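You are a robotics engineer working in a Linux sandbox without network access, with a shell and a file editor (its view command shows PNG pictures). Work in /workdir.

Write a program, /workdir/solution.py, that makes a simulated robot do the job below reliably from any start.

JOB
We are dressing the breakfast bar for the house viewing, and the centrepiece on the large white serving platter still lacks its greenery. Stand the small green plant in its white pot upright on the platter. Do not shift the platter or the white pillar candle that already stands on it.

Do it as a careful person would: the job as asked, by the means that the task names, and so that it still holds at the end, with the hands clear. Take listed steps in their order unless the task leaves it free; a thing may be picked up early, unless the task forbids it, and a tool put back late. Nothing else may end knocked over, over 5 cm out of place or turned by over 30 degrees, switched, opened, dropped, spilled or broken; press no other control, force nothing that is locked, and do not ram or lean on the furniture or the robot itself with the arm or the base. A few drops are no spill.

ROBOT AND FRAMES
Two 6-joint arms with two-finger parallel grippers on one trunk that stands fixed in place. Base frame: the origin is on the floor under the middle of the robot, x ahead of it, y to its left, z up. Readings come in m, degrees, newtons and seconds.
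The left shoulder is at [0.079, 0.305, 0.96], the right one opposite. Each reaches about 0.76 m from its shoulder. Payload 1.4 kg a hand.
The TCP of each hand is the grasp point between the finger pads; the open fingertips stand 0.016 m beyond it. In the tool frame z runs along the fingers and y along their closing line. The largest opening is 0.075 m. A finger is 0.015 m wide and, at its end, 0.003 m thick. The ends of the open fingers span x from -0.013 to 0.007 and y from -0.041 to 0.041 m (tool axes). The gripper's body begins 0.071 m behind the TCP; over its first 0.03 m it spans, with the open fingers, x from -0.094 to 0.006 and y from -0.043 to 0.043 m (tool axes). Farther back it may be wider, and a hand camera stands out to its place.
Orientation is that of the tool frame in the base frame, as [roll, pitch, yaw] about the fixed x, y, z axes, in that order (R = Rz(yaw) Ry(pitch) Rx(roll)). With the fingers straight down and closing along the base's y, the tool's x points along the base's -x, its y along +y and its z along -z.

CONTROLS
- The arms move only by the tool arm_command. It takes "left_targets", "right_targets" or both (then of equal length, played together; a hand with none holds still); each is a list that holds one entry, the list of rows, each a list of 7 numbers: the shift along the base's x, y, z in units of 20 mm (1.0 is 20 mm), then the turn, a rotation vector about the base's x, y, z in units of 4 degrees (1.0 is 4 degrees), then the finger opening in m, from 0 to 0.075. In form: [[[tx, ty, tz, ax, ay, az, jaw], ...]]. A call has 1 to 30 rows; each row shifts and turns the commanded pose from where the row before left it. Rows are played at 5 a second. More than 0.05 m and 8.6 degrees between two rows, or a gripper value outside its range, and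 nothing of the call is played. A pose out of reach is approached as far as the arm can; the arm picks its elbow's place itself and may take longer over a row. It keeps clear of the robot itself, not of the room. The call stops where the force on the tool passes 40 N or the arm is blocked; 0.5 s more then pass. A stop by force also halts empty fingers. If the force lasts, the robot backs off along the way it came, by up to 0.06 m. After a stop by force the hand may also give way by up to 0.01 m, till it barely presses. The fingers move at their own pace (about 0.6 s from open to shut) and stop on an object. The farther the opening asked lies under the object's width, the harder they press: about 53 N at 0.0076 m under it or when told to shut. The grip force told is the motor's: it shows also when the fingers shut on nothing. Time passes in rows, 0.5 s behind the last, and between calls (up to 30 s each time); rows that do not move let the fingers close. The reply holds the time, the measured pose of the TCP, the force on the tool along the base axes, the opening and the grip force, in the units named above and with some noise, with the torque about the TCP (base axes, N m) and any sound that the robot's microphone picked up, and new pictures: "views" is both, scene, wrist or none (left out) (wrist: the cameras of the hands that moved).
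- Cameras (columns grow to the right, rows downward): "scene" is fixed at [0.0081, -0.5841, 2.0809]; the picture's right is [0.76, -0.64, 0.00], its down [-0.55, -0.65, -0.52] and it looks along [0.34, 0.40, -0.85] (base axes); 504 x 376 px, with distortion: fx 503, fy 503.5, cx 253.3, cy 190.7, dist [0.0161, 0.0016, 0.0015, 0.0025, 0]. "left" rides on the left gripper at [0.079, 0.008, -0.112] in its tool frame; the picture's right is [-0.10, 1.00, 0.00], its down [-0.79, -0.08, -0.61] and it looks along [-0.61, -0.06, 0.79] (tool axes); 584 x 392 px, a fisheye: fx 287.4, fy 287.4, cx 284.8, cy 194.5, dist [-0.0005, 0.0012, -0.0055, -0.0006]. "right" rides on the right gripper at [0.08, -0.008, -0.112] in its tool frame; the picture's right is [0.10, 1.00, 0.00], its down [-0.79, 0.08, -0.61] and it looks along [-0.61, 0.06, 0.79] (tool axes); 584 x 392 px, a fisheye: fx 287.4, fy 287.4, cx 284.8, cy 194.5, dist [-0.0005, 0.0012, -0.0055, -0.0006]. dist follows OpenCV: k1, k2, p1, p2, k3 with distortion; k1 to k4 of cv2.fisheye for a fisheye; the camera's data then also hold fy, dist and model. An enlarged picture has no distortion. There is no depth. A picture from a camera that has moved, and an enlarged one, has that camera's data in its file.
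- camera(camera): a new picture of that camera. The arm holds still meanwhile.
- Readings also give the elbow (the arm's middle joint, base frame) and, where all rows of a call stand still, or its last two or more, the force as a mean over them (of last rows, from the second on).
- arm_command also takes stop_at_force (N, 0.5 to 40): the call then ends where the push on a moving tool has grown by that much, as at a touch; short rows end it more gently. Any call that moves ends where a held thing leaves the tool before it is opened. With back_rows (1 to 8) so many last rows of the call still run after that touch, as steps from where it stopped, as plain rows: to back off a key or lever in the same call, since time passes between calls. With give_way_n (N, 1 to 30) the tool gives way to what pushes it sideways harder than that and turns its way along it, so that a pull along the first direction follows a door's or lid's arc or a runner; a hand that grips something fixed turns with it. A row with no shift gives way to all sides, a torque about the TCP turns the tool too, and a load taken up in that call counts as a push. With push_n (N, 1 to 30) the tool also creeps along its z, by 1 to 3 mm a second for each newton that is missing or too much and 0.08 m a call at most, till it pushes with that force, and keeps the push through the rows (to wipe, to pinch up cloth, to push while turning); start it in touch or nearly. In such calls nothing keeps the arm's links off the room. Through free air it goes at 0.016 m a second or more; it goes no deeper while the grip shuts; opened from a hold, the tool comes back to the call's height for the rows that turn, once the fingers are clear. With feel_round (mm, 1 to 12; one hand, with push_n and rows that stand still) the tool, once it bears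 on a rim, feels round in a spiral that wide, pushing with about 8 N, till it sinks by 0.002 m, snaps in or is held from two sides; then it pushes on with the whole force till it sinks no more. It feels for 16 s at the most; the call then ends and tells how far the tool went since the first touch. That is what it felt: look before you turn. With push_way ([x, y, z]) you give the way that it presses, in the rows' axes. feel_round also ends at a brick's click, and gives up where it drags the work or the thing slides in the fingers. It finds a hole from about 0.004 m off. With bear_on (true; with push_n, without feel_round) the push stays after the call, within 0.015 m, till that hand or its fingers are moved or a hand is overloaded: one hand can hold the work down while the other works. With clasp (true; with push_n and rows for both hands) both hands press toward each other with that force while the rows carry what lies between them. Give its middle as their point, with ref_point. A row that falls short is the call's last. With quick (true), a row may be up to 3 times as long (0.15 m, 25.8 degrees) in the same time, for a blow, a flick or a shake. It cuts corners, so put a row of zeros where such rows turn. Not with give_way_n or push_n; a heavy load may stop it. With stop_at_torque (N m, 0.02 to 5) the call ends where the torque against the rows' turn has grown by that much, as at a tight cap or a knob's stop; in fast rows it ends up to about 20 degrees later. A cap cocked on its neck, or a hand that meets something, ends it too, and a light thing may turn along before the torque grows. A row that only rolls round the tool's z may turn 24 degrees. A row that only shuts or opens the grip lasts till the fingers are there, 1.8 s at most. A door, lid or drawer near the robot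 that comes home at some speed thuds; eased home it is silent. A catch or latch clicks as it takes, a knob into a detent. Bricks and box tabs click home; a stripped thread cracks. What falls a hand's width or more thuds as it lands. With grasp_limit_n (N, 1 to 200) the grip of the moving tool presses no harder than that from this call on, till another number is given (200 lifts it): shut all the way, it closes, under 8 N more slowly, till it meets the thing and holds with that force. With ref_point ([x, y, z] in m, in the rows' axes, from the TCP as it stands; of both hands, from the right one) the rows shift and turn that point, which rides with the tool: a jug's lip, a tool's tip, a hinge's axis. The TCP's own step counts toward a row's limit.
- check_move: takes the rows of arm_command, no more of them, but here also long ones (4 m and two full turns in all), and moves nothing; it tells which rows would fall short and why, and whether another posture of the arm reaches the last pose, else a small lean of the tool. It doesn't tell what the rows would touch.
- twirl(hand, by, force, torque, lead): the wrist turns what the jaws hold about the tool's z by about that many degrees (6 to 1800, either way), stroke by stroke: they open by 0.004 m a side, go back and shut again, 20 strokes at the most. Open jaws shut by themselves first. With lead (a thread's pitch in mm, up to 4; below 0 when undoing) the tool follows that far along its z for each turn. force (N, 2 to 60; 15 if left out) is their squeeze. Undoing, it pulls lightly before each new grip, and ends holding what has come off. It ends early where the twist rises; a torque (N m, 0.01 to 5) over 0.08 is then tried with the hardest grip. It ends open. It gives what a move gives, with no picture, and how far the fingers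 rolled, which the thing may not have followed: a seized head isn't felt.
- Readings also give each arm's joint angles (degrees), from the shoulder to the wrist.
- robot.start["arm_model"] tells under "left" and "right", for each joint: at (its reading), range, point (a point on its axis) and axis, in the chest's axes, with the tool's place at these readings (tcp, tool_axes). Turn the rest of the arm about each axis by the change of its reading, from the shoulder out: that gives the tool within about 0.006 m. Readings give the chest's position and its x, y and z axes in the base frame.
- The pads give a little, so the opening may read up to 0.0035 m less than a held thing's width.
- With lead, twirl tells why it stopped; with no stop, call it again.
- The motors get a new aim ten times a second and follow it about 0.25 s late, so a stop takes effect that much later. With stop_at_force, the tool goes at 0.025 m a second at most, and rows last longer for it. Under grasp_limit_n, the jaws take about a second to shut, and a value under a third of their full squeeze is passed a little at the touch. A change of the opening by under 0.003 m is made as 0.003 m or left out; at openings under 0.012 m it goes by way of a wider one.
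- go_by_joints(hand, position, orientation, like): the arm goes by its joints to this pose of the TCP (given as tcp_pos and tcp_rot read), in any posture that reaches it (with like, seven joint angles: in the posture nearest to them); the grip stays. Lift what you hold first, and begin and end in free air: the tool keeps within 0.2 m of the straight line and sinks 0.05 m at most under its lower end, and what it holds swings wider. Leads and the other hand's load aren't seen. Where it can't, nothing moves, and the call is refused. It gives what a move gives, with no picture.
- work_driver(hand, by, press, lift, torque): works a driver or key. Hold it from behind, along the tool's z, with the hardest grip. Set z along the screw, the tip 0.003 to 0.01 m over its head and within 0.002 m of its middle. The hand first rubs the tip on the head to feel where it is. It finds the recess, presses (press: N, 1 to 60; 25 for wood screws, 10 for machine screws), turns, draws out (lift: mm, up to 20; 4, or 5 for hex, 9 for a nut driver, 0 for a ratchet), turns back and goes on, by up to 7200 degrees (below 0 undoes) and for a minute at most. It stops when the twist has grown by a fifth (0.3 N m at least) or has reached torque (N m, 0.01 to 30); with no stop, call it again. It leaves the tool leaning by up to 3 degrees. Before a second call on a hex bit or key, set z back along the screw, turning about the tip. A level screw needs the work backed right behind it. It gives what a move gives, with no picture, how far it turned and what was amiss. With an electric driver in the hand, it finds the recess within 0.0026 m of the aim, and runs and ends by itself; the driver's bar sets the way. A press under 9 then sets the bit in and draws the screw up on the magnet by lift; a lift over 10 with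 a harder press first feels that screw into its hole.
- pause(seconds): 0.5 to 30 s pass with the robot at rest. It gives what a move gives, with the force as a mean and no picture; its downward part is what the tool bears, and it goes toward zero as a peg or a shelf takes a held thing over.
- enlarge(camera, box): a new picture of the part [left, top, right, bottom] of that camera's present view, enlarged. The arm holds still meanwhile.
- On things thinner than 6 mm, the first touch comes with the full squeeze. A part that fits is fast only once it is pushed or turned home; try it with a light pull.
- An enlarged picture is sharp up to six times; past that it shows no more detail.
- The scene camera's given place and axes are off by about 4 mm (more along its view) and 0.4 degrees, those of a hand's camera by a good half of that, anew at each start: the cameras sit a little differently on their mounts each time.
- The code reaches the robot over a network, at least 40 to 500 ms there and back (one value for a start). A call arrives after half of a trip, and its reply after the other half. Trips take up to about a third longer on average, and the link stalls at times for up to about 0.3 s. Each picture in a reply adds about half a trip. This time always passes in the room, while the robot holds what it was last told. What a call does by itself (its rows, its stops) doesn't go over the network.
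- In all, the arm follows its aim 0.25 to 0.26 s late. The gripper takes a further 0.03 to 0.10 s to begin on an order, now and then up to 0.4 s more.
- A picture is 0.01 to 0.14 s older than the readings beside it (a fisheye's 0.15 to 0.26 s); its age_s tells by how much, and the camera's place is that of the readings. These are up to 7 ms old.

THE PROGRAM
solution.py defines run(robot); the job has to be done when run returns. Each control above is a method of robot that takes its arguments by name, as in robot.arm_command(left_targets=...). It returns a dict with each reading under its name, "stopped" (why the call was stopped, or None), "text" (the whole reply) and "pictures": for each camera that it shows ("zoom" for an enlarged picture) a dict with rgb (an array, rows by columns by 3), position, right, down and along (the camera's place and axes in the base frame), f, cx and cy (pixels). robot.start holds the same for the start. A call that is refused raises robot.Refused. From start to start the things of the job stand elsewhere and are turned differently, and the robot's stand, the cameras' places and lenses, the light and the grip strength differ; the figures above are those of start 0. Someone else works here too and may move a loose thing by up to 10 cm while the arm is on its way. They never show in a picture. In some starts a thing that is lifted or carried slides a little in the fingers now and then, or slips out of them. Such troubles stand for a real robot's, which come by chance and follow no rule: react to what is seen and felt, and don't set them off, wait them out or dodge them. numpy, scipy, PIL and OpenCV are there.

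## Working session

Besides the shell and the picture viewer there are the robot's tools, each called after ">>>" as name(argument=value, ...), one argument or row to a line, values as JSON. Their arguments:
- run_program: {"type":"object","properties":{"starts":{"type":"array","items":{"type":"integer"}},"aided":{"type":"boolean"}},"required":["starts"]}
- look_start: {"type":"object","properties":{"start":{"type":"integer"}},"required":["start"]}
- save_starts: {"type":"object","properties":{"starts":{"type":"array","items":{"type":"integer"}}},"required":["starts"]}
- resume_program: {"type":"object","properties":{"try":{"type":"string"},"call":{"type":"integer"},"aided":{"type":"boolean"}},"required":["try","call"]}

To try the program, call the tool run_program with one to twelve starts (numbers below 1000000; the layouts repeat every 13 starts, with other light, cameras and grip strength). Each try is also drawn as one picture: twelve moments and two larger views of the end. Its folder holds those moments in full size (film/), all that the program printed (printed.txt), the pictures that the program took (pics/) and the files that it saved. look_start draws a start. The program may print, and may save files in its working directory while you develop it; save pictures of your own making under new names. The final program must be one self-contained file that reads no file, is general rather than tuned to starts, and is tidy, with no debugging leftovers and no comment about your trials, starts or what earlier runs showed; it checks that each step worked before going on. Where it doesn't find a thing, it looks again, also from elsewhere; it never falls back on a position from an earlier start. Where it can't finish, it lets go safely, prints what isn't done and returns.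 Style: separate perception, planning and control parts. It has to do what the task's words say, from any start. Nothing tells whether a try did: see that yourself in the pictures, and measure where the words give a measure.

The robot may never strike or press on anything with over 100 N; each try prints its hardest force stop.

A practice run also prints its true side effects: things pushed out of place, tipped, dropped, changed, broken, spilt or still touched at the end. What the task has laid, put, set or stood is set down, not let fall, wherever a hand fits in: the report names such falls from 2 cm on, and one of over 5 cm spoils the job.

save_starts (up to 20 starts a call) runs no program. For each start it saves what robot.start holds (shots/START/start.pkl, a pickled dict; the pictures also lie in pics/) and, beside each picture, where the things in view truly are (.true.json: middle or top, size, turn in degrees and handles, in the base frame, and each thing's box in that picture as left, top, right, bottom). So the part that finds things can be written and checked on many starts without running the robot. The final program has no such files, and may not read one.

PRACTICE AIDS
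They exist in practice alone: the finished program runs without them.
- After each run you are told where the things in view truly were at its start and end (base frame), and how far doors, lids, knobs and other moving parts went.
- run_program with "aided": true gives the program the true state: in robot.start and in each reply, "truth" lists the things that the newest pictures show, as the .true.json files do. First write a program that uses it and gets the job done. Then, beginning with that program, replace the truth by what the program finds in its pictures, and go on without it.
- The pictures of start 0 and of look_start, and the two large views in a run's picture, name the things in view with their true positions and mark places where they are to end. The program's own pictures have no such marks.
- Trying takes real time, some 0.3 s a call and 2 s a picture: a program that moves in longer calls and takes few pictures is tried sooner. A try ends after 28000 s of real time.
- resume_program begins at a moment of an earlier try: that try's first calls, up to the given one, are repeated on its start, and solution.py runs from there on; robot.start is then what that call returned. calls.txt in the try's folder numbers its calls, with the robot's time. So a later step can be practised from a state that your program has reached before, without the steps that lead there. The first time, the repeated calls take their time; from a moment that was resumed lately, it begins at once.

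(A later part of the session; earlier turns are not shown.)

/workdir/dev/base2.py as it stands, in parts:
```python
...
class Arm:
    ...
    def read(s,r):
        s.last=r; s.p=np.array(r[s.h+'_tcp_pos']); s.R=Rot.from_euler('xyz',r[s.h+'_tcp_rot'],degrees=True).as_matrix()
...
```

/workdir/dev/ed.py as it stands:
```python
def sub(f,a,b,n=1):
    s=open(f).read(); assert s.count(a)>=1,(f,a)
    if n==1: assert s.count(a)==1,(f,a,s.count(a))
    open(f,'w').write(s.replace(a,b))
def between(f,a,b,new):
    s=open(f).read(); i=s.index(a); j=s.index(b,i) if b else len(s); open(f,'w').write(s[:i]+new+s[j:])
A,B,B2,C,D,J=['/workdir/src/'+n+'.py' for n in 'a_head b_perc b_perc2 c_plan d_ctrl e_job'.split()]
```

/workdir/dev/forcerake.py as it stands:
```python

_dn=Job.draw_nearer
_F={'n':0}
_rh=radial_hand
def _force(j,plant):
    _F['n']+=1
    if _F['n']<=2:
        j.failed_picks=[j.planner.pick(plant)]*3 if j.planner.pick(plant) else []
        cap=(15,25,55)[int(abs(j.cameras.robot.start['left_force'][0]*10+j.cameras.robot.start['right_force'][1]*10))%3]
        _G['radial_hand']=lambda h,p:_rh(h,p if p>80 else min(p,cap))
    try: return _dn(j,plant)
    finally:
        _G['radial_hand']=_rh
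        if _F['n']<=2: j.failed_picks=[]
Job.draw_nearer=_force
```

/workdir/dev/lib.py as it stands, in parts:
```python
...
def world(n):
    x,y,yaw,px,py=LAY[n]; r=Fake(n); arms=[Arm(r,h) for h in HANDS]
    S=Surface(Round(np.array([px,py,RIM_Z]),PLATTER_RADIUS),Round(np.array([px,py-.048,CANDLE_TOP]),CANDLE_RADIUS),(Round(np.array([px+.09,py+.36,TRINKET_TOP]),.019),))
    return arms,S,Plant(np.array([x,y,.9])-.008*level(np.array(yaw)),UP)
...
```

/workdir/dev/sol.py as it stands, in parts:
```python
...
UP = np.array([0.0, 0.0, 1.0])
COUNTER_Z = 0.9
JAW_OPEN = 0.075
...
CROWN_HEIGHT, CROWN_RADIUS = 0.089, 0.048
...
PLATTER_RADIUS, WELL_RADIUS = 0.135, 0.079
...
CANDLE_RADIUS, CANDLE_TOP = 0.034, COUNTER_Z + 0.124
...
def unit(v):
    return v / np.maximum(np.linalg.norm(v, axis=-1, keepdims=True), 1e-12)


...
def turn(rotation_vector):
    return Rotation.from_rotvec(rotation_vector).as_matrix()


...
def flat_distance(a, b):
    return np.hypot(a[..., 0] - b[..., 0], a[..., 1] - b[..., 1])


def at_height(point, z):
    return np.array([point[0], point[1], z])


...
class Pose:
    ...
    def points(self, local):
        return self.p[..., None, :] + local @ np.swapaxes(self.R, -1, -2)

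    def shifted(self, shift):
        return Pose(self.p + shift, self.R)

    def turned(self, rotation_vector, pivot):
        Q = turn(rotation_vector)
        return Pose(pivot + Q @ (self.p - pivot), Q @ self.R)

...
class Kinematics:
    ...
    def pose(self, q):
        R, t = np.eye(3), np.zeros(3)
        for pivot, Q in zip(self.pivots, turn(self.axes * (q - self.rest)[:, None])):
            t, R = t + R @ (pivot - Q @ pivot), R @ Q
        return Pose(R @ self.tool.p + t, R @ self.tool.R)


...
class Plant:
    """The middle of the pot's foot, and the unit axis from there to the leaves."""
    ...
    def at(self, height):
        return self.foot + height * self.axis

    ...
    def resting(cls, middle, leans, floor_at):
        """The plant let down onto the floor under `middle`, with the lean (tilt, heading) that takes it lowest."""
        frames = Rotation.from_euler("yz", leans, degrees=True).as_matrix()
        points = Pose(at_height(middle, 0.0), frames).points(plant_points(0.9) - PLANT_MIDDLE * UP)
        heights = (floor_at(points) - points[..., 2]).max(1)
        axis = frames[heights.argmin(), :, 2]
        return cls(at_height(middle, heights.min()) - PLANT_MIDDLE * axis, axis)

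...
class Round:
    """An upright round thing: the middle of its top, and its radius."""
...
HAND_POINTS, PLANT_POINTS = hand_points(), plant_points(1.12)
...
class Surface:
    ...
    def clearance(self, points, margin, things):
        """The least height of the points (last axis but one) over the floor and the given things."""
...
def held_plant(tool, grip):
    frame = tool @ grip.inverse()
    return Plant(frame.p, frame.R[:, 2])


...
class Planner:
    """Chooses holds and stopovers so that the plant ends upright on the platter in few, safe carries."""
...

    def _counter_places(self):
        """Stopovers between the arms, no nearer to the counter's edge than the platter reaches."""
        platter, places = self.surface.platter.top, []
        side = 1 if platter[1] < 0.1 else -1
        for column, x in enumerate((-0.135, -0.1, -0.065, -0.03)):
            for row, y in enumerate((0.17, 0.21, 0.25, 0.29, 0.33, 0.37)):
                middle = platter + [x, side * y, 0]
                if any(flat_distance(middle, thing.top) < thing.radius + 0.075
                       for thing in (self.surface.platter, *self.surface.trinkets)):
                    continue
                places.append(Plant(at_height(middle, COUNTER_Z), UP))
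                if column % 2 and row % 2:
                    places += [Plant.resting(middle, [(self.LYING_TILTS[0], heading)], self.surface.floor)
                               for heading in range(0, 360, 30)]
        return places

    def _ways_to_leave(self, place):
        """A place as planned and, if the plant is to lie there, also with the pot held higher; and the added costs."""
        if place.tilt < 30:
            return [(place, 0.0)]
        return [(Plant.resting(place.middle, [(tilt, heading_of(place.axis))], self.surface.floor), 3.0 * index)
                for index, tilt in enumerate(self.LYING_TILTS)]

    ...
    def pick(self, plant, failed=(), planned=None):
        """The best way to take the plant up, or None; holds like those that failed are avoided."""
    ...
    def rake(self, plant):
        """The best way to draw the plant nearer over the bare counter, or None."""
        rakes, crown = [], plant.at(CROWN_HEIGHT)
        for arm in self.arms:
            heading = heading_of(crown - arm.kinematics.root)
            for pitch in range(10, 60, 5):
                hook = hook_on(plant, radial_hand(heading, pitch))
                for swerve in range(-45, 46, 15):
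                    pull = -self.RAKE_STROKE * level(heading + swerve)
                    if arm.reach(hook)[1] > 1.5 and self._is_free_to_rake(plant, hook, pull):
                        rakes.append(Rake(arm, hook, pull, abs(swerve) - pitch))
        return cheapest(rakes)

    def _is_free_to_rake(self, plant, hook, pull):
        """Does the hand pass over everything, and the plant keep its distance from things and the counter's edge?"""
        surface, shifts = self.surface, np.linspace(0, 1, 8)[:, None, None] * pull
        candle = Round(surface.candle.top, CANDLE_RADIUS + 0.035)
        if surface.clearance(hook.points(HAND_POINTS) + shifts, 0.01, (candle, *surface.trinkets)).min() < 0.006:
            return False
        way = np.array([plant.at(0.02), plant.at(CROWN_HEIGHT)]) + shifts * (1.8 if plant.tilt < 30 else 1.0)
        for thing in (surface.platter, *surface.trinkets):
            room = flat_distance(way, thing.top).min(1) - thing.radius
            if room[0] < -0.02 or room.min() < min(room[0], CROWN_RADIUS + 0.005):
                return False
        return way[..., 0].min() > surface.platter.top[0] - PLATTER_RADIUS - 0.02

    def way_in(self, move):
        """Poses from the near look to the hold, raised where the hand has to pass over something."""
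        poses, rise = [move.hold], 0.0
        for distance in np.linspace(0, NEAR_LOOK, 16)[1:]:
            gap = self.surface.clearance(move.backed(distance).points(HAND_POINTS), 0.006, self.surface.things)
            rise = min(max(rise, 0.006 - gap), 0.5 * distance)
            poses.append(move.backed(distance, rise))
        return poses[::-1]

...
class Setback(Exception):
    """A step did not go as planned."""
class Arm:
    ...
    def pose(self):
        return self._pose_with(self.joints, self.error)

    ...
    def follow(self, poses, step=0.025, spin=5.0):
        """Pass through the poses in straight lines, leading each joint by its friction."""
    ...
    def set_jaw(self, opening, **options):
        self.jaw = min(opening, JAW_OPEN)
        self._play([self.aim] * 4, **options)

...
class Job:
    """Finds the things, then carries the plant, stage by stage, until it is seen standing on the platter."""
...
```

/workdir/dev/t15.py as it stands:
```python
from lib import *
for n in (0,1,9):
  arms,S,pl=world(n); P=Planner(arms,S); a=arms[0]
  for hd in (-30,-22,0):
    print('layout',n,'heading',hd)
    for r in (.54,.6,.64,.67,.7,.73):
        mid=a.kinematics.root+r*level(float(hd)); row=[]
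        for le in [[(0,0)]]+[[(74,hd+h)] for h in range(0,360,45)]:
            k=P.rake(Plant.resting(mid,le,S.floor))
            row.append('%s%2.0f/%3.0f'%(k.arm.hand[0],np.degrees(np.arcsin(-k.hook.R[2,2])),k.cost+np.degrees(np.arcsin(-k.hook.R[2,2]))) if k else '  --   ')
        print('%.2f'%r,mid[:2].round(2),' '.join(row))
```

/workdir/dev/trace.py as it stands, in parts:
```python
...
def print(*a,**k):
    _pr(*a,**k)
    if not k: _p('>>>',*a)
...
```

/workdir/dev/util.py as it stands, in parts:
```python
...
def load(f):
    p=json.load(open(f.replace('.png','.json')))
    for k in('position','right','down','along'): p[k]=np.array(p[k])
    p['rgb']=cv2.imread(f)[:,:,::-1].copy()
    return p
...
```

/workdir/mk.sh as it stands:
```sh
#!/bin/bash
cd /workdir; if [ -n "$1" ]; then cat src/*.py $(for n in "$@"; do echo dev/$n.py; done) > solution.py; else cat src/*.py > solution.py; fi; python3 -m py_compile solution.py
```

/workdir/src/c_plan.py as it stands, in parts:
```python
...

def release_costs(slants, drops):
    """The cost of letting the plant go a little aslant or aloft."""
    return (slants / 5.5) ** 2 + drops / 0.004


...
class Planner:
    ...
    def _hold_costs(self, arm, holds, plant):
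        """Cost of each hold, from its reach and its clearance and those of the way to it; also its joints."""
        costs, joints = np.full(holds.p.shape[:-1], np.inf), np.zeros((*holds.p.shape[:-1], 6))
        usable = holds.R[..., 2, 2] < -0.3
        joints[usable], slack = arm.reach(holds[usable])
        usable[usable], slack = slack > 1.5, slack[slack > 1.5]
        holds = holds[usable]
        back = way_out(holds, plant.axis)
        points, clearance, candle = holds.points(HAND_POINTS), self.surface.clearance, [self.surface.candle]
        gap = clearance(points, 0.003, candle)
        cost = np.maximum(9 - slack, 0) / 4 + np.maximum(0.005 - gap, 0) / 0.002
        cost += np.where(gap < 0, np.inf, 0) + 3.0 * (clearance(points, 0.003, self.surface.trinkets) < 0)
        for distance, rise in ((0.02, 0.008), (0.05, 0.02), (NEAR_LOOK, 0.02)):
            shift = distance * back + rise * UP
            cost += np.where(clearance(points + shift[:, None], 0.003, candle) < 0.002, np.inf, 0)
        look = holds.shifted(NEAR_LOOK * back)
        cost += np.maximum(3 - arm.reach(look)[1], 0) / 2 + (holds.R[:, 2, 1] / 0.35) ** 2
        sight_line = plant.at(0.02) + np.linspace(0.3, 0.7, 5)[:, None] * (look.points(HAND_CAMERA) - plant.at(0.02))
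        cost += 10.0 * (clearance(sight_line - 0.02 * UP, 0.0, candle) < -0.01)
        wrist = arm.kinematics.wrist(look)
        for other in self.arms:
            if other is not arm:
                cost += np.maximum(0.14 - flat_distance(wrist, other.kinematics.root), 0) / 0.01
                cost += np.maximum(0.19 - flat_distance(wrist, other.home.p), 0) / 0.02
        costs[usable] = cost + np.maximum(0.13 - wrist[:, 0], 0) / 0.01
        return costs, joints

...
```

```bash
cd /workdir/dev; cat lib.py | head -30; cat > t22.py <<'EOF'
from lib import *
import sys
for n in map(int,sys.argv[1:]):
    arms,S,pl=world(n); P=Planner(arms,S); c=S.platter.top
    print('layout',n,c[:2])
    for dx,dy in ((-.06,0),(-.04,.04),(0,.03),(0,.06),(.04,.03),(.06,0),(.04,.07),(-.06,.07),(0,.1)):
        row=[]
        for h in range(0,360,30):
            p=Plant.resting(c+[dx,dy,0],[(t,h) for t in range(52,112,2)],S.floor)
            if flat_distance(p.at(CROWN_HEIGHT),S.candle.top)<.072 or flat_distance(p.at(0.01),S.candle.top)<.052: row.append('   . '); continue
            m=P.pick(p); row.append('%s%3.0f%s'%(m.arm.hand[0],m.cost,' ' if m.is_firm else '~') if m else ' --- ')
        print('%5.2f %5.2f'%(dx,dy),' '.join(row),flush=True)
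EOF
(OMP_NUM_THREADS=1 python3 t22.py 1 5 > /tmp/a.txt &  OMP_NUM_THREADS=1 python3 t22.py 3 9 > /tmp/b.txt; wait); cat /tmp/a.txt /tmp/b.txt
```

```text
import json,pickle,glob,sys,time,os
_src=''.join(open(f).read() for f in sorted(glob.glob('/workdir/src/*.py')))
exec(compile(_src,'src','exec'))
np.set_printoptions(precision=3,suppress=True,linewidth=170)
def loadp(f):
    p=json.load(open(f.replace('.png','.json'))); p['rgb']=cv2.imread(f)[:,:,::-1].copy(); return p
def loadv(f): return View(loadp(f))
def startof(n): return pickle.load(open(f'/workdir/shots/{n}/start.pkl','rb'))
def crop(view,c,half,pts=(),size=300,label=''):
    u=view.pixel(c); k=size/2/(half*view.scale(c)); M=np.array([[k,0,size/2-k*u[0]],[0,k,size/2-k*u[1]]])
    im=cv2.warpAffine(np.ascontiguousarray(view.rgb[:,:,::-1]),M,(size,size),flags=cv2.INTER_CUBIC)
    for P,col in zip(pts,((0,0,255),(255,255,0),(0,255,255))):
        for a in view.pixel(P)@M[:,:2].T+M[:,2]: cv2.circle(im,(int(round(a[0])),int(round(a[1]))),1,col,-1)
    cv2.putText(im,label,(3,12),0,.4,(0,255,255),1)
    return im
def sheet(ims,n,f='/workdir/dev/t.png'):
    ims=list(ims)
    while len(ims)%n: ims.append(ims[0]*0)
    cv2.imwrite(f,np.vstack([np.hstack(ims[i:i+n]) for i in range(0,len(ims),n)]))
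LAY={0:(.641,.074,164,.57,-.17),1:(.669,.183,-171,.57,-.07),2:(.42,.138,-64,.52,-.12),3:(.443,.053,-173,.57,-.22),4:(.488,.301,-138,.57,-.07),5:(.479,.115,0,.57,-.17),6:(.548,.048,170,.52,-.22),7:(.547,.161,84,.57,-.17),8:(.481,.025,-147,.57,-.22),9:(.472,.019,-92,.57,-.27),10:(.433,.135,95,.57,-.12),11:(.515,.202,-106,.57,-.17),12:(.542,.068,-18,.57,-.27)}
class Fake:
    def __init__(s,n): s.start=startof(n)
def world(n):
    x,y,yaw,px,py=LAY[n]; r=Fake(n); arms=[Arm(r,h) for h in HANDS]
    S=Surface(Round(np.array([px,py,RIM_Z]),PLATTER_RADIUS),Round(np.array([px,py-.048,CANDLE_TOP]),CANDLE_RADIUS),(Round(np.array([px+.09,py+.36,TRINKET_TOP]),.019),))
    return arms,S,Plant(np.array([x,y,.9])-.008*level(np.array(yaw)),UP)
def gtxt(g): return 'lean %.0f h %.0f s %.0f'%(np.degrees(np.arctan2(-g.R[2,2],g.R[0,2])),g.p[2]*1000,-g.p[0]*1000)
def mtxt(m):
    q,sl=m.arm.reach(m.hold); z=m.hold.R[:,2]
    return '%s %s hd %.0f pitch %.0f roll %.0f j6 %.0f slack %.0f cost %.1f at (%.3f %.3f) tilt %.0f/%.0f'%(m.arm.hand[0],gtxt(grip_on(m.plant,m.hold)),heading_of(z),np.degrees(np.arcsin(-z[2])),np.degrees(np.arcsin(m.hold.R[2,1])),np.degrees(q[5]),sl,m.cost,*m.plant.foot[:2],m.plant.tilt,heading_of(m.plant.axis))
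layout 1 [ 0.57 -0.07]
-0.06  0.00    .  r 35  l 24   ---     .     .  l 35  l 23  r 14     .     .     . 
-0.04  0.04 l 31  r 31  l 19  l 17  l 35  l 53  l 17  l 17  r 17     .     .     . 
 0.00  0.03 r 35   ---     .     .     .   ---  l 31     .     .     .     .     . 
 0.00  0.06 l 31  r 31  l 16  l 20  r 54   ---  r 49~ l 18  r 13     .  r 14  l 31 
 0.04  0.03 l 32  l 50     .  r 59   ---   ---  l 24     .     .     .  l 35  l 32 
 0.06  0.00  ---     .     .   ---   ---   ---     .     .     .     .   ---   --- 
 0.04  0.07 r 31  r 33  l 31  l 30   ---  r 28  r 36~ l 26  r 22  r 19  r 14  l 31 
-0.06  0.07 l 31  r 31  l 18  r 33  r 36  r 25  r 34  l 17  r 12  r 10  l 31  l 31 
 0.00  0.10 l 31  r 31  r 32  l 39  r 25  r 36  r 16  l 13  r 12  r 18  r 21  l 31 
layout 5 [ 0.57 -0.17]
-0.06  0.00    .  l 33  l 24   ---     .     .  r 58  r 20  r 12     .     .     . 
-0.04  0.04 l 30  r 31  l 21  l 22  r 42   ---  l 23  r 19  r 11     .     .     . 
 0.00  0.03 r 34   ---     .     .     .   ---  r 36     .     .     .     .     . 
 0.00  0.06 r 31  r 32  l 19  l 22  r 54  r 38  r 23  r 15  r  9     .  r 12  r 32 
 0.04  0.03 r 32  r 49     .  r 58   ---   ---  r 42~    .     .     .  r 33  r 33 
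 0.06  0.00  ---     .     .   ---   ---   ---     .     .     .     .  r 43   --- 
 0.04  0.07 r 31  r 33  r 33  r 23   ---  r 16  r 15  r 18  r 12  r 16  r 11  r 32 
-0.06  0.07 l 30  r 31  l 29  r 31  r 17  r 21  r 24  r 17  r  8  r  9  l 32  r 32 
 0.00  0.10 l 30  r 31  r 31   ---  r 15  r 21  r 11  r 18  r  9  r 16  r 16  r 32 
layout 3 [ 0.57 -0.22]
-0.06  0.00    .  r 33  l 25   ---     .     .  r 48  r 20  r 12     .     .     . 
-0.04  0.04 r 30  r 29  r 33  r 30  r 37   ---  r 26  r 14  r 10     .     .     . 
 0.00  0.03 r 33   ---     .     .     .   ---  r 25     .     .     .     .     . 
 0.00  0.06 r 30  r 30  l 23  r 26  r 54  r 33  r 21  r 10  r  8     .  r 16  r 31 
 0.04  0.03 r 30  r 46     .  r 58   ---  r 50~ r 32     .     .     .  r 31  r 30 
 0.06  0.00  ---     .     .   ---   ---   ---     .     .     .     .  r 37   --- 
 0.04  0.07 r 30  r 31  r 32  r 19   ---  r 14  r 13  r 12  r 11  r 14  r 13  r 30 
-0.06  0.07 r 30  r 29  r 30  r 27  r 16  r 21  r 22  r 11  r  8  r  8  r 32  r 30 
 0.00  0.10 r 30  r 30  r 30  r 30  r 14  r 17  r 10  r 11  r  8  r 16  r 20  r 30 
layout 9 [ 0.57 -0.27]
-0.06  0.00    .  r 32   ---   ---     .     .  r 40  r 20  r 12     .     .     . 
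-0.04  0.04 r 29  r 28  r 31  r 25  r 35  r 56~ r 23  r 13  r  9     .     .     . 
 0.00  0.03 r 32   ---     .     .     .   ---  r 22     .     .     .     .     . 
 0.00  0.06 r 28  r 28  r 32  r 25  r 53~ r 31  r 20  r  8  r  8     .  r 29  r 29 
 0.04  0.03 r 29  r 45     .  r 58   ---  r 41~ r 27     .     .     .  r 29  r 29 
 0.06  0.00  ---     .     .   ---   ---   ---     .     .     .     .  r 34   --- 
 0.04  0.07 r 28  r 30  r 31  r 18   ---  r 11  r 13  r 10  r 11  r 14  r 15  r 28 
-0.06  0.07 r 28  r 28  r 30  r 20  r 15  r 20  r 20  r  8  r  8  r  9  r 29  r 28 
 0.00  0.10 r 28  r 28  r 28  r 23  r 14  r 14  r 10  r  9  r  8  r 16  r 29  r 28 
```

```bash
cd /workdir/dev; cat > /tmp/e6.py <<'EOF'
from ed import *
s=open(C).read()
a=s.index('    def _is_free_to_rake'); b=s.index('    def way_in')
s=s[:a]+'''    def _is_free_to_rake(self, plant, hook, pull):
        """Does the hand pass over everything, and the plant keep its distance from things and the counter's edge?"""
        surface, shifts = self.surface, np.linspace(0, 1, 8)[:, None, None] * pull
        candle = Round(surface.candle.top, CANDLE_RADIUS + 0.018)
        if surface.clearance(hook.points(HAND_POINTS) + shifts, 0.01, (candle, *surface.trinkets)).min() < 0.006:
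            return False
        way = np.array([plant.at(0.02), plant.at(CROWN_HEIGHT)]) + shifts * (1.8 if plant.tilt < 30 else 1.0)
        on_platter = flat_distance(way[0], surface.platter.top).min() < PLATTER_RADIUS - 0.02
        for thing in surface.things if on_platter else (surface.platter, *surface.trinkets):
            room = flat_distance(way, thing.top) - thing.radius
            if (room < np.minimum(room[0], CROWN_RADIUS + 0.005) - 0.004).any():
                return False
        return way[..., 0].min() > surface.platter.top[0] - PLATTER_RADIUS - 0.02

'''+s[b:]
s=s.replace("to draw the plant nearer over the bare counter, or None","to draw the plant nearer, or None")
a=s.index('    def _counter_places'); b=s.index('    def _ways_to_leave')
s=s[:a]+'''    def _counter_places(self):
        """Stopovers between the arms, no nearer to the counter's edge than the platter reaches."""
        platter, places = self.surface.platter, []
        side = 1 if platter.top[1] < 0.1 else -1
        cells = np.array(list(product(range(4), range(6))))
        middles = platter.top + np.column_stack([-0.135 + 0.035 * cells[:, 0], side * (0.17 + 0.04 * cells[:, 1]),
                                                 np.zeros(len(cells))])
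        room = np.min([flat_distance(middles, thing.top) - thing.radius
                       for thing in (platter, *self.surface.trinkets)], 0)
        free = room >= min(0.075, np.sort(room)[-6])
        for cell, middle in zip(cells[free], middles[free]):
            places.append(Plant(at_height(middle, COUNTER_Z), UP))
            if (cell % 2).all():
                places += [Plant.resting(middle, [(self.LYING_TILTS[0], heading)], self.surface.floor)
                           for heading in range(0, 360, 30)]
        return places

'''+s[b:]
open(C,'w').write(s)
EOF
OMP_NUM_THREADS=1 python3 t15.py > /tmp/rake_before.txt; PYTHONPATH=. python3 /tmp/e6.py
sed -i "s/if m else ' --- ')/if m else ' RAKE' if P.rake(p) else ' --- ')/" t22.py
(OMP_NUM_THREADS=1 python3 t22.py 1 5 > /tmp/a.txt &  OMP_NUM_THREADS=1 python3 t22.py 9 > /tmp/b.txt;  OMP_NUM_THREADS=1 python3 t15.py > /tmp/rake_after.txt; wait); cat /tmp/a.txt /tmp/b.txt; grep -o -e " -- " /tmp/rake_before.txt | wc -l;  grep -o -e " -- " /tmp/rake_after.txt | wc -l
```

```text
layout 1 [ 0.57 -0.07]
-0.06  0.00    .  r 35  l 24   RAKE    .     .  l 35  l 23  r 14     .     .     . 
-0.04  0.04 l 31  r 31  l 19  l 17  l 35  l 53  l 17  l 17  r 17     .     .     . 
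 0.00  0.03 r 35   RAKE    .     .     .   ---  l 31     .     .     .     .     . 
 0.00  0.06 l 31  r 31  l 16  l 20  r 54   RAKE r 49~ l 18  r 13     .  r 14  l 31 
 0.04  0.03 l 32  l 50     .  r 59   RAKE  ---  l 24     .     .     .  l 35  l 32 
 0.06  0.00  ---     .     .   ---   ---   ---     .     .     .     .   ---   --- 
 0.04  0.07 r 31  r 33  l 31  l 30   RAKE r 28  r 36~ l 26  r 22  r 19  r 14  l 31 
-0.06  0.07 l 31  r 31  l 18  r 33  r 36  r 25  r 34  l 17  r 12  r 10  l 31  l 31 
 0.00  0.10 l 31  r 31  r 32  l 39  r 25  r 36  r 16  l 13  r 12  r 18  r 21  l 31 
layout 5 [ 0.57 -0.17]
-0.06  0.00    .  l 33  l 24   RAKE    .     .  r 58  r 20  r 12     .     .     . 
-0.04  0.04 l 30  r 31  l 21  l 22  r 42   RAKE l 23  r 19  r 11     .     .     . 
 0.00  0.03 r 34   RAKE    .     .     .   ---  r 36     .     .     .     .     . 
 0.00  0.06 r 31  r 32  l 19  l 22  r 54  r 38  r 23  r 15  r  9     .  r 12  r 32 
 0.04  0.03 r 32  r 49     .  r 58   RAKE  ---  r 42~    .     .     .  r 33  r 33 
 0.06  0.00  ---     .     .   ---   ---   ---     .     .     .     .  r 43   --- 
 0.04  0.07 r 31  r 33  r 33  r 23   RAKE r 16  r 15  r 18  r 12  r 16  r 11  r 32 
-0.06  0.07 l 30  r 31  l 29  r 31  r 17  r 21  r 24  r 17  r  8  r  9  l 32  r 32 
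 0.00  0.10 l 30  r 31  r 31   RAKE r 15  r 21  r 11  r 18  r  9  r 16  r 16  r 32 
layout 9 [ 0.57 -0.27]
-0.06  0.00    .  r 32   RAKE  RAKE    .     .  r 40  r 20  r 12     .     .     . 
-0.04  0.04 r 29  r 28  r 31  r 25  r 35  r 56~ r 23  r 13  r  9     .     .     . 
 0.00  0.03 r 32   ---     .     .     .   RAKE r 22     .     .     .     .     . 
 0.00  0.06 r 28  r 28  r 32  r 25  r 53~ r 31  r 20  r  8  r  8     .  r 29  r 29 
 0.04  0.03 r 29  r 45     .  r 58   RAKE r 41~ r 27     .     .     .  r 29  r 29 
 0.06  0.00  ---     .     .   ---   ---   ---     .     .     .     .  r 34   --- 
 0.04  0.07 r 28  r 30  r 31  r 18   RAKE r 11  r 13  r 10  r 11  r 14  r 15  r 28 
-0.06  0.07 r 28  r 28  r 30  r 20  r 15  r 20  r 20  r  8  r  8  r  9  r 29  r 28 
 0.00  0.10 r 28  r 28  r 28  r 23  r 14  r 14  r 10  r  9  r  8  r 16  r 29  r 28 
135
104
```

```bash
cd /workdir; ./mk.sh trace; grep -nE ">>>|release" runs/031_start141/trace.txt | sed -n 8,20p | cut -c1-130; sed -n 168,186p runs/031_start141/calls.txt | tr '\n' ';'
```

```text
62: 76 206s >>> Trying again: the plant has moved.
63: 76 206s release  | true 632 131 z-20 yaw -162 tilt 76 lag 2.6 F [-13.   3.  -3.]
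75: 91 243s >>> Trying again: the plant has moved.
76: 91 243s release  | true 632 131 z-20 yaw -162 tilt 76 lag 2.8 F [-7.  2. -1.]
113:130 335s release  | true 505 30 z4 yaw 125 tilt 13 lag 5.7 F [ 2. -1.  2.]
151:165 398s release  | true 563 -121 z9 yaw 84 tilt 12 lag -4.9 F [-5. -4. -1.]
161:175 415s >>> Trying again: the plant seems to be out of reach.
166:179 428s >>> Trying again: the plant seems to be out of reach.
188:211 511s >>> Trying again: the plant seems to be out of reach.
220:255 623s >>> Trying again: the plant has moved.
221:255 623s release  | true 599 -140 z-14 yaw 86 tilt 78 lag 0.8 F [-6. -1. -1.]
248:294 726s >>> Trying again: the plant seems to be out of reach.
284:346 880s >>> Trying again: the plant seems to be out of reach.
168 405.0 s arm_command;169 411.7 s arm_command;170 414.8 s arm_command;171 414.9 s camera;172 415.1 s camera;173 415.3 s enlarge;174 415.5 s camera;175 415.7 s enlarge;176 423.8 s arm_command;177 427.6 s arm_command;178 427.7 s camera;179 427.9 s enlarge;180 429.7 s camera;181 429.8 s enlarge;182 437.8 s arm_command;183 441.6 s arm_command;184 441.7 s camera;185 442.0 s camera;186 442.3 s enlarge;
```

>>> resume_program(
  try="031_start141",
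  call=179,
  aided=true,
)

```text
start 141: the program ran to its end; ended at 721 s after 141 calls; force stops 0; side effects: none; picture: runs/047_start141/film.png
truly, at the start (base frame, m): small pot plant middle [0.515, 0.202, 0.955], turned -106.0 degrees; serving platter middle [0.57, -0.17, 0.912], turned -90.0 degrees; pillar candle middle [0.57, -0.218, 0.964], turned -90.0 degrees; coaster middle [0.66, 0.31, 0.903], turned -90.0 degrees; tealight middle [0.66, 0.19, 0.908], turned -90.0 degrees; teaspoon middle [0.715, 0.46, 0.907], turned -82.0 degrees; bar cupboard right door middle [0.388, 0.194, 0.492], turned to 0.0 degrees (shut 0.0, open 92.0)
truly, at the end (base frame, m): small pot plant middle [0.537, -0.117, 0.96], turned 150.0 degrees; serving platter middle [0.57, -0.17, 0.912], turned -90.0 degrees; pillar candle middle [0.571, -0.218, 0.964], turned -91.0 degrees
truly, parts that move: bar cupboard right door turns from 0 (shut) to 92 (open) degrees: 0 at the start, 0 to 0 on the way, 0 at the end
Trying again: the plant seems to be out of reach.
Done: the plant stands on the platter.
```

```bash
cd /workdir; grep -vE "learn|update|sight_platter|set_jaw| put |sight_crown" runs/047_start141/trace.txt | cut -c1-150 | head -40
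```

```text
  4 432s sight_candle 0.65 [  0. -46.]
  6 432s sight_plant 0.68 0.90 n32 (599 -142) tilt 78/-13 | true 599 -140 z-14 yaw 86 tilt 78
  7 432s find_trinkets [(656, 184), (348, -408)]
  7 432s pick none
  7 432s rake None(599 -142) tilt 78/-13
  7 432s pick none
  7 432s >>> Trying again: the plant seems to be out of reach.
  9 432s sight_plant 0.36 0.34 n32 (653 -163) tilt 86/153 | true 599 -140 z-14 yaw 86 tilt 78
 13 454s sight_plant 0.30 0.66 n32 (598 -138) tilt 70/27 | true 599 -140 z-14 yaw 86 tilt 78
 21 482s sight_plant 0.45 0.94 n32 (601 -136) tilt 74/-9 | true 599 -140 z-14 yaw 86 tilt 78
 21 482s pick r lean -150 h 41 s 0 hd -14 roll -15 slack 30 cost 35.8 (601 -136) tilt 74/-9
 21 482s pick r lean -150 h 41 s 0 hd -14 roll -15 slack 30 cost 35.8 (601 -136) tilt 74/-9
 28 510s sight_plant 0.58 0.95 n5 (598 -137) tilt 75/-14 | true 599 -140 z-14 yaw 86 tilt 78
 28 510s pick r lean -150 h 32 s -0 hd -1 roll -4 slack 52 cost 38.6 (598 -137) tilt 75/-14
 32 515s sight_plant 0.55 0.76 n5 (598 -135) tilt 73/-16 | true 599 -140 z-14 yaw 86 tilt 78
 32 515s pick r lean -150 h 41 s -0 hd -14 roll -7 slack 44 cost 33.7 (598 -135) tilt 73/-16
 36 524s settle miss [-0.7 -0.1  0.7] 0.7 F [-5. -1.  2.]
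 38 526s MOVED candle [1. 0. 0.]
 38 526s __init__ firm True
 56 557s release  | true 471 126 z-14 yaw 169 tilt 73 lag 7.3 F [2. 1. 3.]
 66 582s sight_plant 0.77 0.84 n32 (482 128) tilt 74/60 | true 474 128 z-19 yaw 161 tilt 78
 66 582s pick l lean 40 h 38 s 4 hd -93 roll 15 slack 11 cost 13.5 (482 128) tilt 74/60
 66 582s pick l lean 40 h 38 s 4 hd -93 roll 15 slack 11 cost 13.5 (482 128) tilt 74/60
 70 596s sight_plant 0.78 0.92 n5 (477 131) tilt 75/61 | true 474 128 z-19 yaw 161 tilt 78
 70 596s pick l lean 40 h 38 s 4 hd -93 roll 15 slack 13 cost 12.8 (477 131) tilt 75/61
 73 603s settle miss [0.3 0.3 0.4] 0.2 F [-0.  1.  1.]
 75 606s __init__ firm True
 88 623s release  | true 506 42 z2 yaw 177 tilt 5 lag 2.3 F [-2.  5.  0.]
 97 648s sight_plant 0.77 0.97 n32 (504 41) tilt 0/-147 | true 503 37 z0 yaw 179 tilt 0
 97 648s pick r lean 43 h 40 s 4 hd -24 roll -0 slack 12 cost 8.5 (504 41) tilt 0/-147
 97 648s pick r lean 43 h 40 s 4 hd -24 roll -0 slack 12 cost 8.5 (504 41) tilt 0/-147
102 665s sight_plant 0.47 0.78 n1 (504 43) tilt 0/-178 | true 503 37 z0 yaw 179 tilt 0
102 665s pick r lean 43 h 40 s 4 hd -24 roll -0 slack 12 cost 7.4 (504 43) tilt 0/-178
105 668s sight_plant 0.41 0.83 n1 (504 43) tilt 0/172 | true 503 37 z0 yaw 179 tilt 0
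105 668s pick r lean 43 h 40 s 4 hd -24 roll -0 slack 12 cost 7.2 (504 43) tilt 0/172
108 675s settle miss [-0.2 -1.4 -0.2] 0.4 F [-4. -5.  1.]
110 677s __init__ firm True
116 682s sight_candle 0.73 [  2. -46.]
126 692s release  | true 556 -128 z7 yaw 158 tilt 6 lag -5.4 F [1. 0. 0.]
137 709s sight_plant 0.45 0.72 n1 (550 -113) tilt 1/18 | true 544 -121 z5 yaw 150 tilt 0
```

```bash
cd /workdir/dev; cp ../src/c_plan.py /tmp/c_before.py; cat > /tmp/e7.py <<'EOF'
from ed import *
sub(C,'''        cost += np.where(gap < 0, np.inf, 0) + 3.0 * (clearance(points, 0.003, self.surface.trinkets) < 0)
''','''        cost += contact_costs(gap) + 3.0 * (clearance(points, 0.003, self.surface.trinkets) < 0)
''')
sub(C,'''            cost += np.where(clearance(points + shift[:, None], 0.003, candle) < 0.002, np.inf, 0)
''','''            cost += contact_costs(clearance(points + shift[:, None], 0.003, candle) - 0.002)
''')
sub(C,'''def release_costs(''','''def contact_costs(gaps):
    """A hand may graze what lies under it only as a last resort."""
    return np.select([gaps < -0.004, gaps < 0], [np.inf, 40.0], 0.0)


def release_costs(''')
EOF
PYTHONPATH=. python3 /tmp/e7.py
(OMP_NUM_THREADS=1 python3 t22.py 1  > /tmp/a.txt &  OMP_NUM_THREADS=1 python3 t22.py 5 > /tmp/b.txt; wait); cat /tmp/a.txt /tmp/b.txt
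```

```text
layout 1 [ 0.57 -0.07]
-0.06  0.00    .  r 35  l 24   RAKE    .     .  l 35  l 23  r 14     .     .     . 
-0.04  0.04 l 31  r 31  l 19  l 17  l 35  l 53  l 17  l 17  r 17     .     .     . 
 0.00  0.03 r 35   RAKE    .     .     .   ---  l 31     .     .     .     .     . 
 0.00  0.06 l 31  r 31  l 16  l 20  r 54   RAKE r 49~ l 18  r 13     .  r 14  l 31 
 0.04  0.03 l 32  l 50     .  r 59   RAKE  ---  l 24     .     .     .  l 35  l 32 
 0.06  0.00  ---     .     .   ---   ---   ---     .     .     .     .   ---   --- 
 0.04  0.07 r 31  r 33  l 31  l 30   RAKE r 28  r 36~ l 26  r 22  r 19  r 14  l 31 
-0.06  0.07 l 31  r 31  l 18  r 33  r 36  r 25  r 34  l 17  r 12  r 10  l 31  l 31 
 0.00  0.10 l 31  r 31  r 32  l 39  r 25  r 36  r 16  l 13  r 12  r 18  r 21  l 31 
layout 5 [ 0.57 -0.17]
-0.06  0.00    .  l 33  l 24   RAKE    .     .  r 58  r 20  r 12     .     .     . 
-0.04  0.04 l 30  r 31  l 21  l 22  r 42  r115  l 23  r 19  r 11     .     .     . 
 0.00  0.03 r 34   RAKE    .     .     .   ---  r 36     .     .     .     .     . 
 0.00  0.06 r 31  r 32  l 19  l 22  r 54  r 38  r 23  r 15  r  9     .  r 12  r 32 
 0.04  0.03 r 32  r 49     .  r 58   RAKE  ---  r 42~    .     .     .  r 33  r 33 
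 0.06  0.00  ---     .     .   ---   ---   ---     .     .     .     .  r 43   --- 
 0.04  0.07 r 31  r 33  r 33  r 23   RAKE r 16  r 15  r 18  r 12  r 16  r 11  r 32 
-0.06  0.07 l 30  r 31  l 29  r 31  r 17  r 21  r 24  r 17  r  8  r  9  l 32  r 32 
 0.00  0.10 l 30  r 31  r 31  r 74  r 15  r 21  r 11  r 18  r  9  r 16  r 16  r 32 
```

```bash
cd /workdir/dev; cp /tmp/c_before.py ../src/c_plan.py; sed 's/    print(.layout.,n,c\[:2\])/    S.candle=Round(S.candle.top,CANDLE_RADIUS-.009)/' t22.py > t23.py
(OMP_NUM_THREADS=1 python3 t23.py 1  > /tmp/a.txt &  OMP_NUM_THREADS=1 python3 t23.py 5 > /tmp/b.txt; wait); cat /tmp/a.txt /tmp/b.txt
```

```text
-0.06  0.00    .  r 32  l 20   RAKE    .     .  l 17  l 15  r 14     .     .     . 
-0.04  0.04 l 31  r 31  l 19  l 16  l 23  l 53  l 17  l 17  r 17     .     .     . 
 0.00  0.03 l 31  r 34     .     .     .   ---  l 31     .     .     .     .     . 
 0.00  0.06 l 31  r 31  l 16  l 19  r 36   RAKE r 43  l 18  r 13     .  r 14  l 31 
 0.04  0.03 l 32  l 46     .  r 52   RAKE  ---  l 24     .     .     .  l 32  l 31 
 0.06  0.00  ---     .     .   ---   ---  r 37     .     .     .     .   ---  l 34 
 0.04  0.07 r 31  r 31  l 31  l 21  r 44  r 22  r 26  l 26  r 21  r 15  r 13  l 31 
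-0.06  0.07 l 31  r 31  l 18  r 32  r 32  r 20  r 29  l 17  r 12  r 10  r 20  l 31 
 0.00  0.10 l 31  r 31  r 32  l 39  r 25  r 26  r 16  l 13  r 12  r 15  r 21  l 31 
-0.06  0.00    .  r 31  l 23   RAKE    .     .  l 36  r 12  r 11     .     .     . 
-0.04  0.04 l 30  r 31  l 21  l 22  r 23   RAKE l 23  r 19  r 11     .     .     . 
 0.00  0.03 r 31  r 33     .     .     .   ---  r 23     .     .     .     .     . 
 0.00  0.06 r 31  r 31  l 19  r 22  r 23  r 30  r 21  r 15  r  9     .  r 12  r 32 
 0.04  0.03 r 32  r 45     .  r 50   RAKE r 28  r 21     .     .     .  r 23  r 32 
 0.06  0.00  ---     .     .   ---   ---  r 23     .     .     .     .  r 38  r 33 
 0.04  0.07 r 31  r 31  r 31  r 18  r 39  r 14  r 15  r 18  r 12  r 13  r 11  r 32 
-0.06  0.07 l 30  r 31  l 29  r 22  r 17  r 15  r 22  r 17  r  8  r  9  r 19  r 32 
 0.00  0.10 l 30  r 31  r 31  r 38  r 15  r 18  r 11  r 18  r  9  r 14  r 15  r 32 
```

```bash
cd /workdir; sed -i 's/cap=(15,25,55).*/cap=60/' dev/forcerake.py; ./mk.sh trace forcerake; grep -n "" runs/044_start212/calls.txt | sed -n '90,98p' | tr '\n' ';'; head -3 runs/044_start212/calls.txt
```

```text
90:90 166.9 s arm_command;91:91 170.2 s arm_command;92:92 177.1 s arm_command;93:93 183.8 s arm_command;94:94 185.1 s arm_command;95:95 185.2 s camera;96:96 185.5 s enlarge;97:97 193.7 s arm_command;98:98 200.3 s arm_command;1 3.3 s arm_command
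2 6.3 s arm_command
3 6.5 s camera
```

>>> resume_program(
  try="041_start212",
  call=55,
  aided=true,
)

```text
start 212: the program ran to its end; ended at 194 s after 48 calls; force stops 0; side effects: none; picture: runs/048_start212/film.png
truly, at the start (base frame, m): small pot plant middle [0.488, 0.301, 0.955], turned -138.0 degrees; serving platter middle [0.57, -0.07, 0.912], turned -90.0 degrees; pillar candle middle [0.57, -0.118, 0.964], turned -90.0 degrees; coaster middle [0.66, 0.41, 0.903], turned -90.0 degrees; bar cupboard left door middle [0.388, 0.744, 0.492], turned to 0.0 degrees (shut 0.0, open 92.0)
truly, at the end (base frame, m): small pot plant middle [0.528, -0.029, 0.96], turned -112.0 degrees; serving platter middle [0.57, -0.07, 0.912], turned -90.0 degrees; pillar candle middle [0.573, -0.119, 0.964], turned -92.0 degrees
truly, parts that move: bar cupboard left door turns from 0 (shut) to 92 (open) degrees: 0 at the start, 0 to 0 on the way, 0 at the end
Done: the plant stands on the platter.
```

```bash
cd /workdir; grep -E "rake|MOVED" runs/048_start212/trace.txt
```

```text
  7 109s rake None(503 -65) tilt 63/-102
 19 143s MOVED candle [ 3. -1.  0.]
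```

>>> resume_program(
  try="044_start212",
  call=94,
  aided=true,
)

```text
start 212: the program ran to its end; ended at 414 s after 100 calls; force stops 0; side effects: none; picture: runs/049_start212/film.png
truly, at the start (base frame, m): small pot plant middle [0.488, 0.301, 0.955], turned -138.0 degrees; serving platter middle [0.57, -0.07, 0.912], turned -90.0 degrees; pillar candle middle [0.57, -0.118, 0.964], turned -90.0 degrees; coaster middle [0.66, 0.41, 0.903], turned -90.0 degrees; bar cupboard left door middle [0.388, 0.744, 0.492], turned to 0.0 degrees (shut 0.0, open 92.0)
truly, at the end (base frame, m): small pot plant middle [0.542, -0.038, 0.96], turned -150.0 degrees; serving platter middle [0.57, -0.07, 0.912], turned -90.0 degrees; pillar candle middle [0.572, -0.12, 0.964], turned -91.0 degrees
truly, parts that move: bar cupboard left door turns from 0 (shut) to 92 (open) degrees: 0 at the start, 0 to 0 on the way, 0 at the end; bar cupboard right door turns from 0 (shut) to 92 (open) degrees: 0 at the start, 0 to 0 on the way, 0 at the end
Done: the plant stands on the platter.
```

```bash
cd /workdir; grep -E "rake|MOVED|sight_plant|release|FAIL" runs/049_start212/trace.txt | cut -c1-150
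```

```text
  6 190s sight_plant 0.62 0.83 n32 (563 -27) tilt 77/-14 | true 564 -30 z-15 yaw -108 tilt 76
  7 190s rake None(563 -27) tilt 77/-14
 13 217s sight_plant 0.51 0.88 n5 (565 -23) tilt 77/-14 | true 564 -30 z-15 yaw -108 tilt 76
 17 222s sight_plant 0.43 0.78 n5 (566 -18) tilt 77/-15 | true 564 -30 z-15 yaw -108 tilt 76
 23 232s MOVED candle [ 0. -1.  0.]
 43 266s release  | true 455 208 z-18 yaw -172 tilt 71 lag 3.0 F [-1. -0.  4.]
 52 291s sight_plant 0.89 1.00 n32 (458 209) tilt 74/-83 | true 451 210 z-21 yaw -173 tilt 74
 52 291s rake r pitch 35 hook [477.4 194.7 975.2] pull [-36.1 -76.9  -0. ](458 209) tilt 74/-83
 61 334s sight_plant 0.91 0.98 n32 (420 131) tilt 74/-81 | true 414 132 z-21 yaw -172 tilt 74
 66 353s sight_plant 0.78 0.87 n5 (421 131) tilt 74/-80 | true 414 132 z-21 yaw -172 tilt 74
 85 380s release  | true 552 -33 z7 yaw -151 tilt 5 lag 9.3 F [1. 0. 2.]
 96 399s sight_plant 0.51 0.71 n1 (545 -29) tilt 0/-150 | true 549 -34 z5 yaw -150 tilt 0
```

```bash
cd /workdir; cat > dev/topple.py <<'EOF'

_TP={'n':0,'raked':0}
_pd=Job.put_down
_lg2=Job.let_go
def _letgo(j):
    if j.load and not _TP['n'] and j.load.arm.holds_pot and flat_distance(j.load.arm.pose.p,j.surface.platter.top)<.08:
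        _TP['n']=1; a=j.load.arm; k=int(abs(j.surface.platter.top[0]*1e5))
        pl=held_plant(a.pose,j.load.grip); out=unit(at_height(pl.foot-j.surface.platter.top,0))
        d=turn(np.radians((k%7-3)*22)*UP)@out
        a.follow([a.pose.shifted(.02*UP+.012*out),a.pose.shifted(.02*UP+.012*out).turned(np.radians(26)*np.cross(UP,d),pl.at(.03))],step=.008)
        a.set_jaw(JAW_OPEN); j.load=None; _p('toppled',k%7)
        raise Setback('toppled on purpose')
    _lg2(j)
Job.let_go=_letgo
_dn=Job.draw_nearer
def _force(j,plant):
    if _TP['n'] and not _TP['raked'] and plant.tilt>30:
        _TP['raked']=1
        j.failed_picks=[j.planner.pick(plant)]*3 if j.planner.pick(plant) else []
        try: return _dn(j,plant)
        finally: j.failed_picks=[]
    return _dn(j,plant)
Job.draw_nearer=_force
EOF
./mk.sh trace topple
```

```text
(no output)
```

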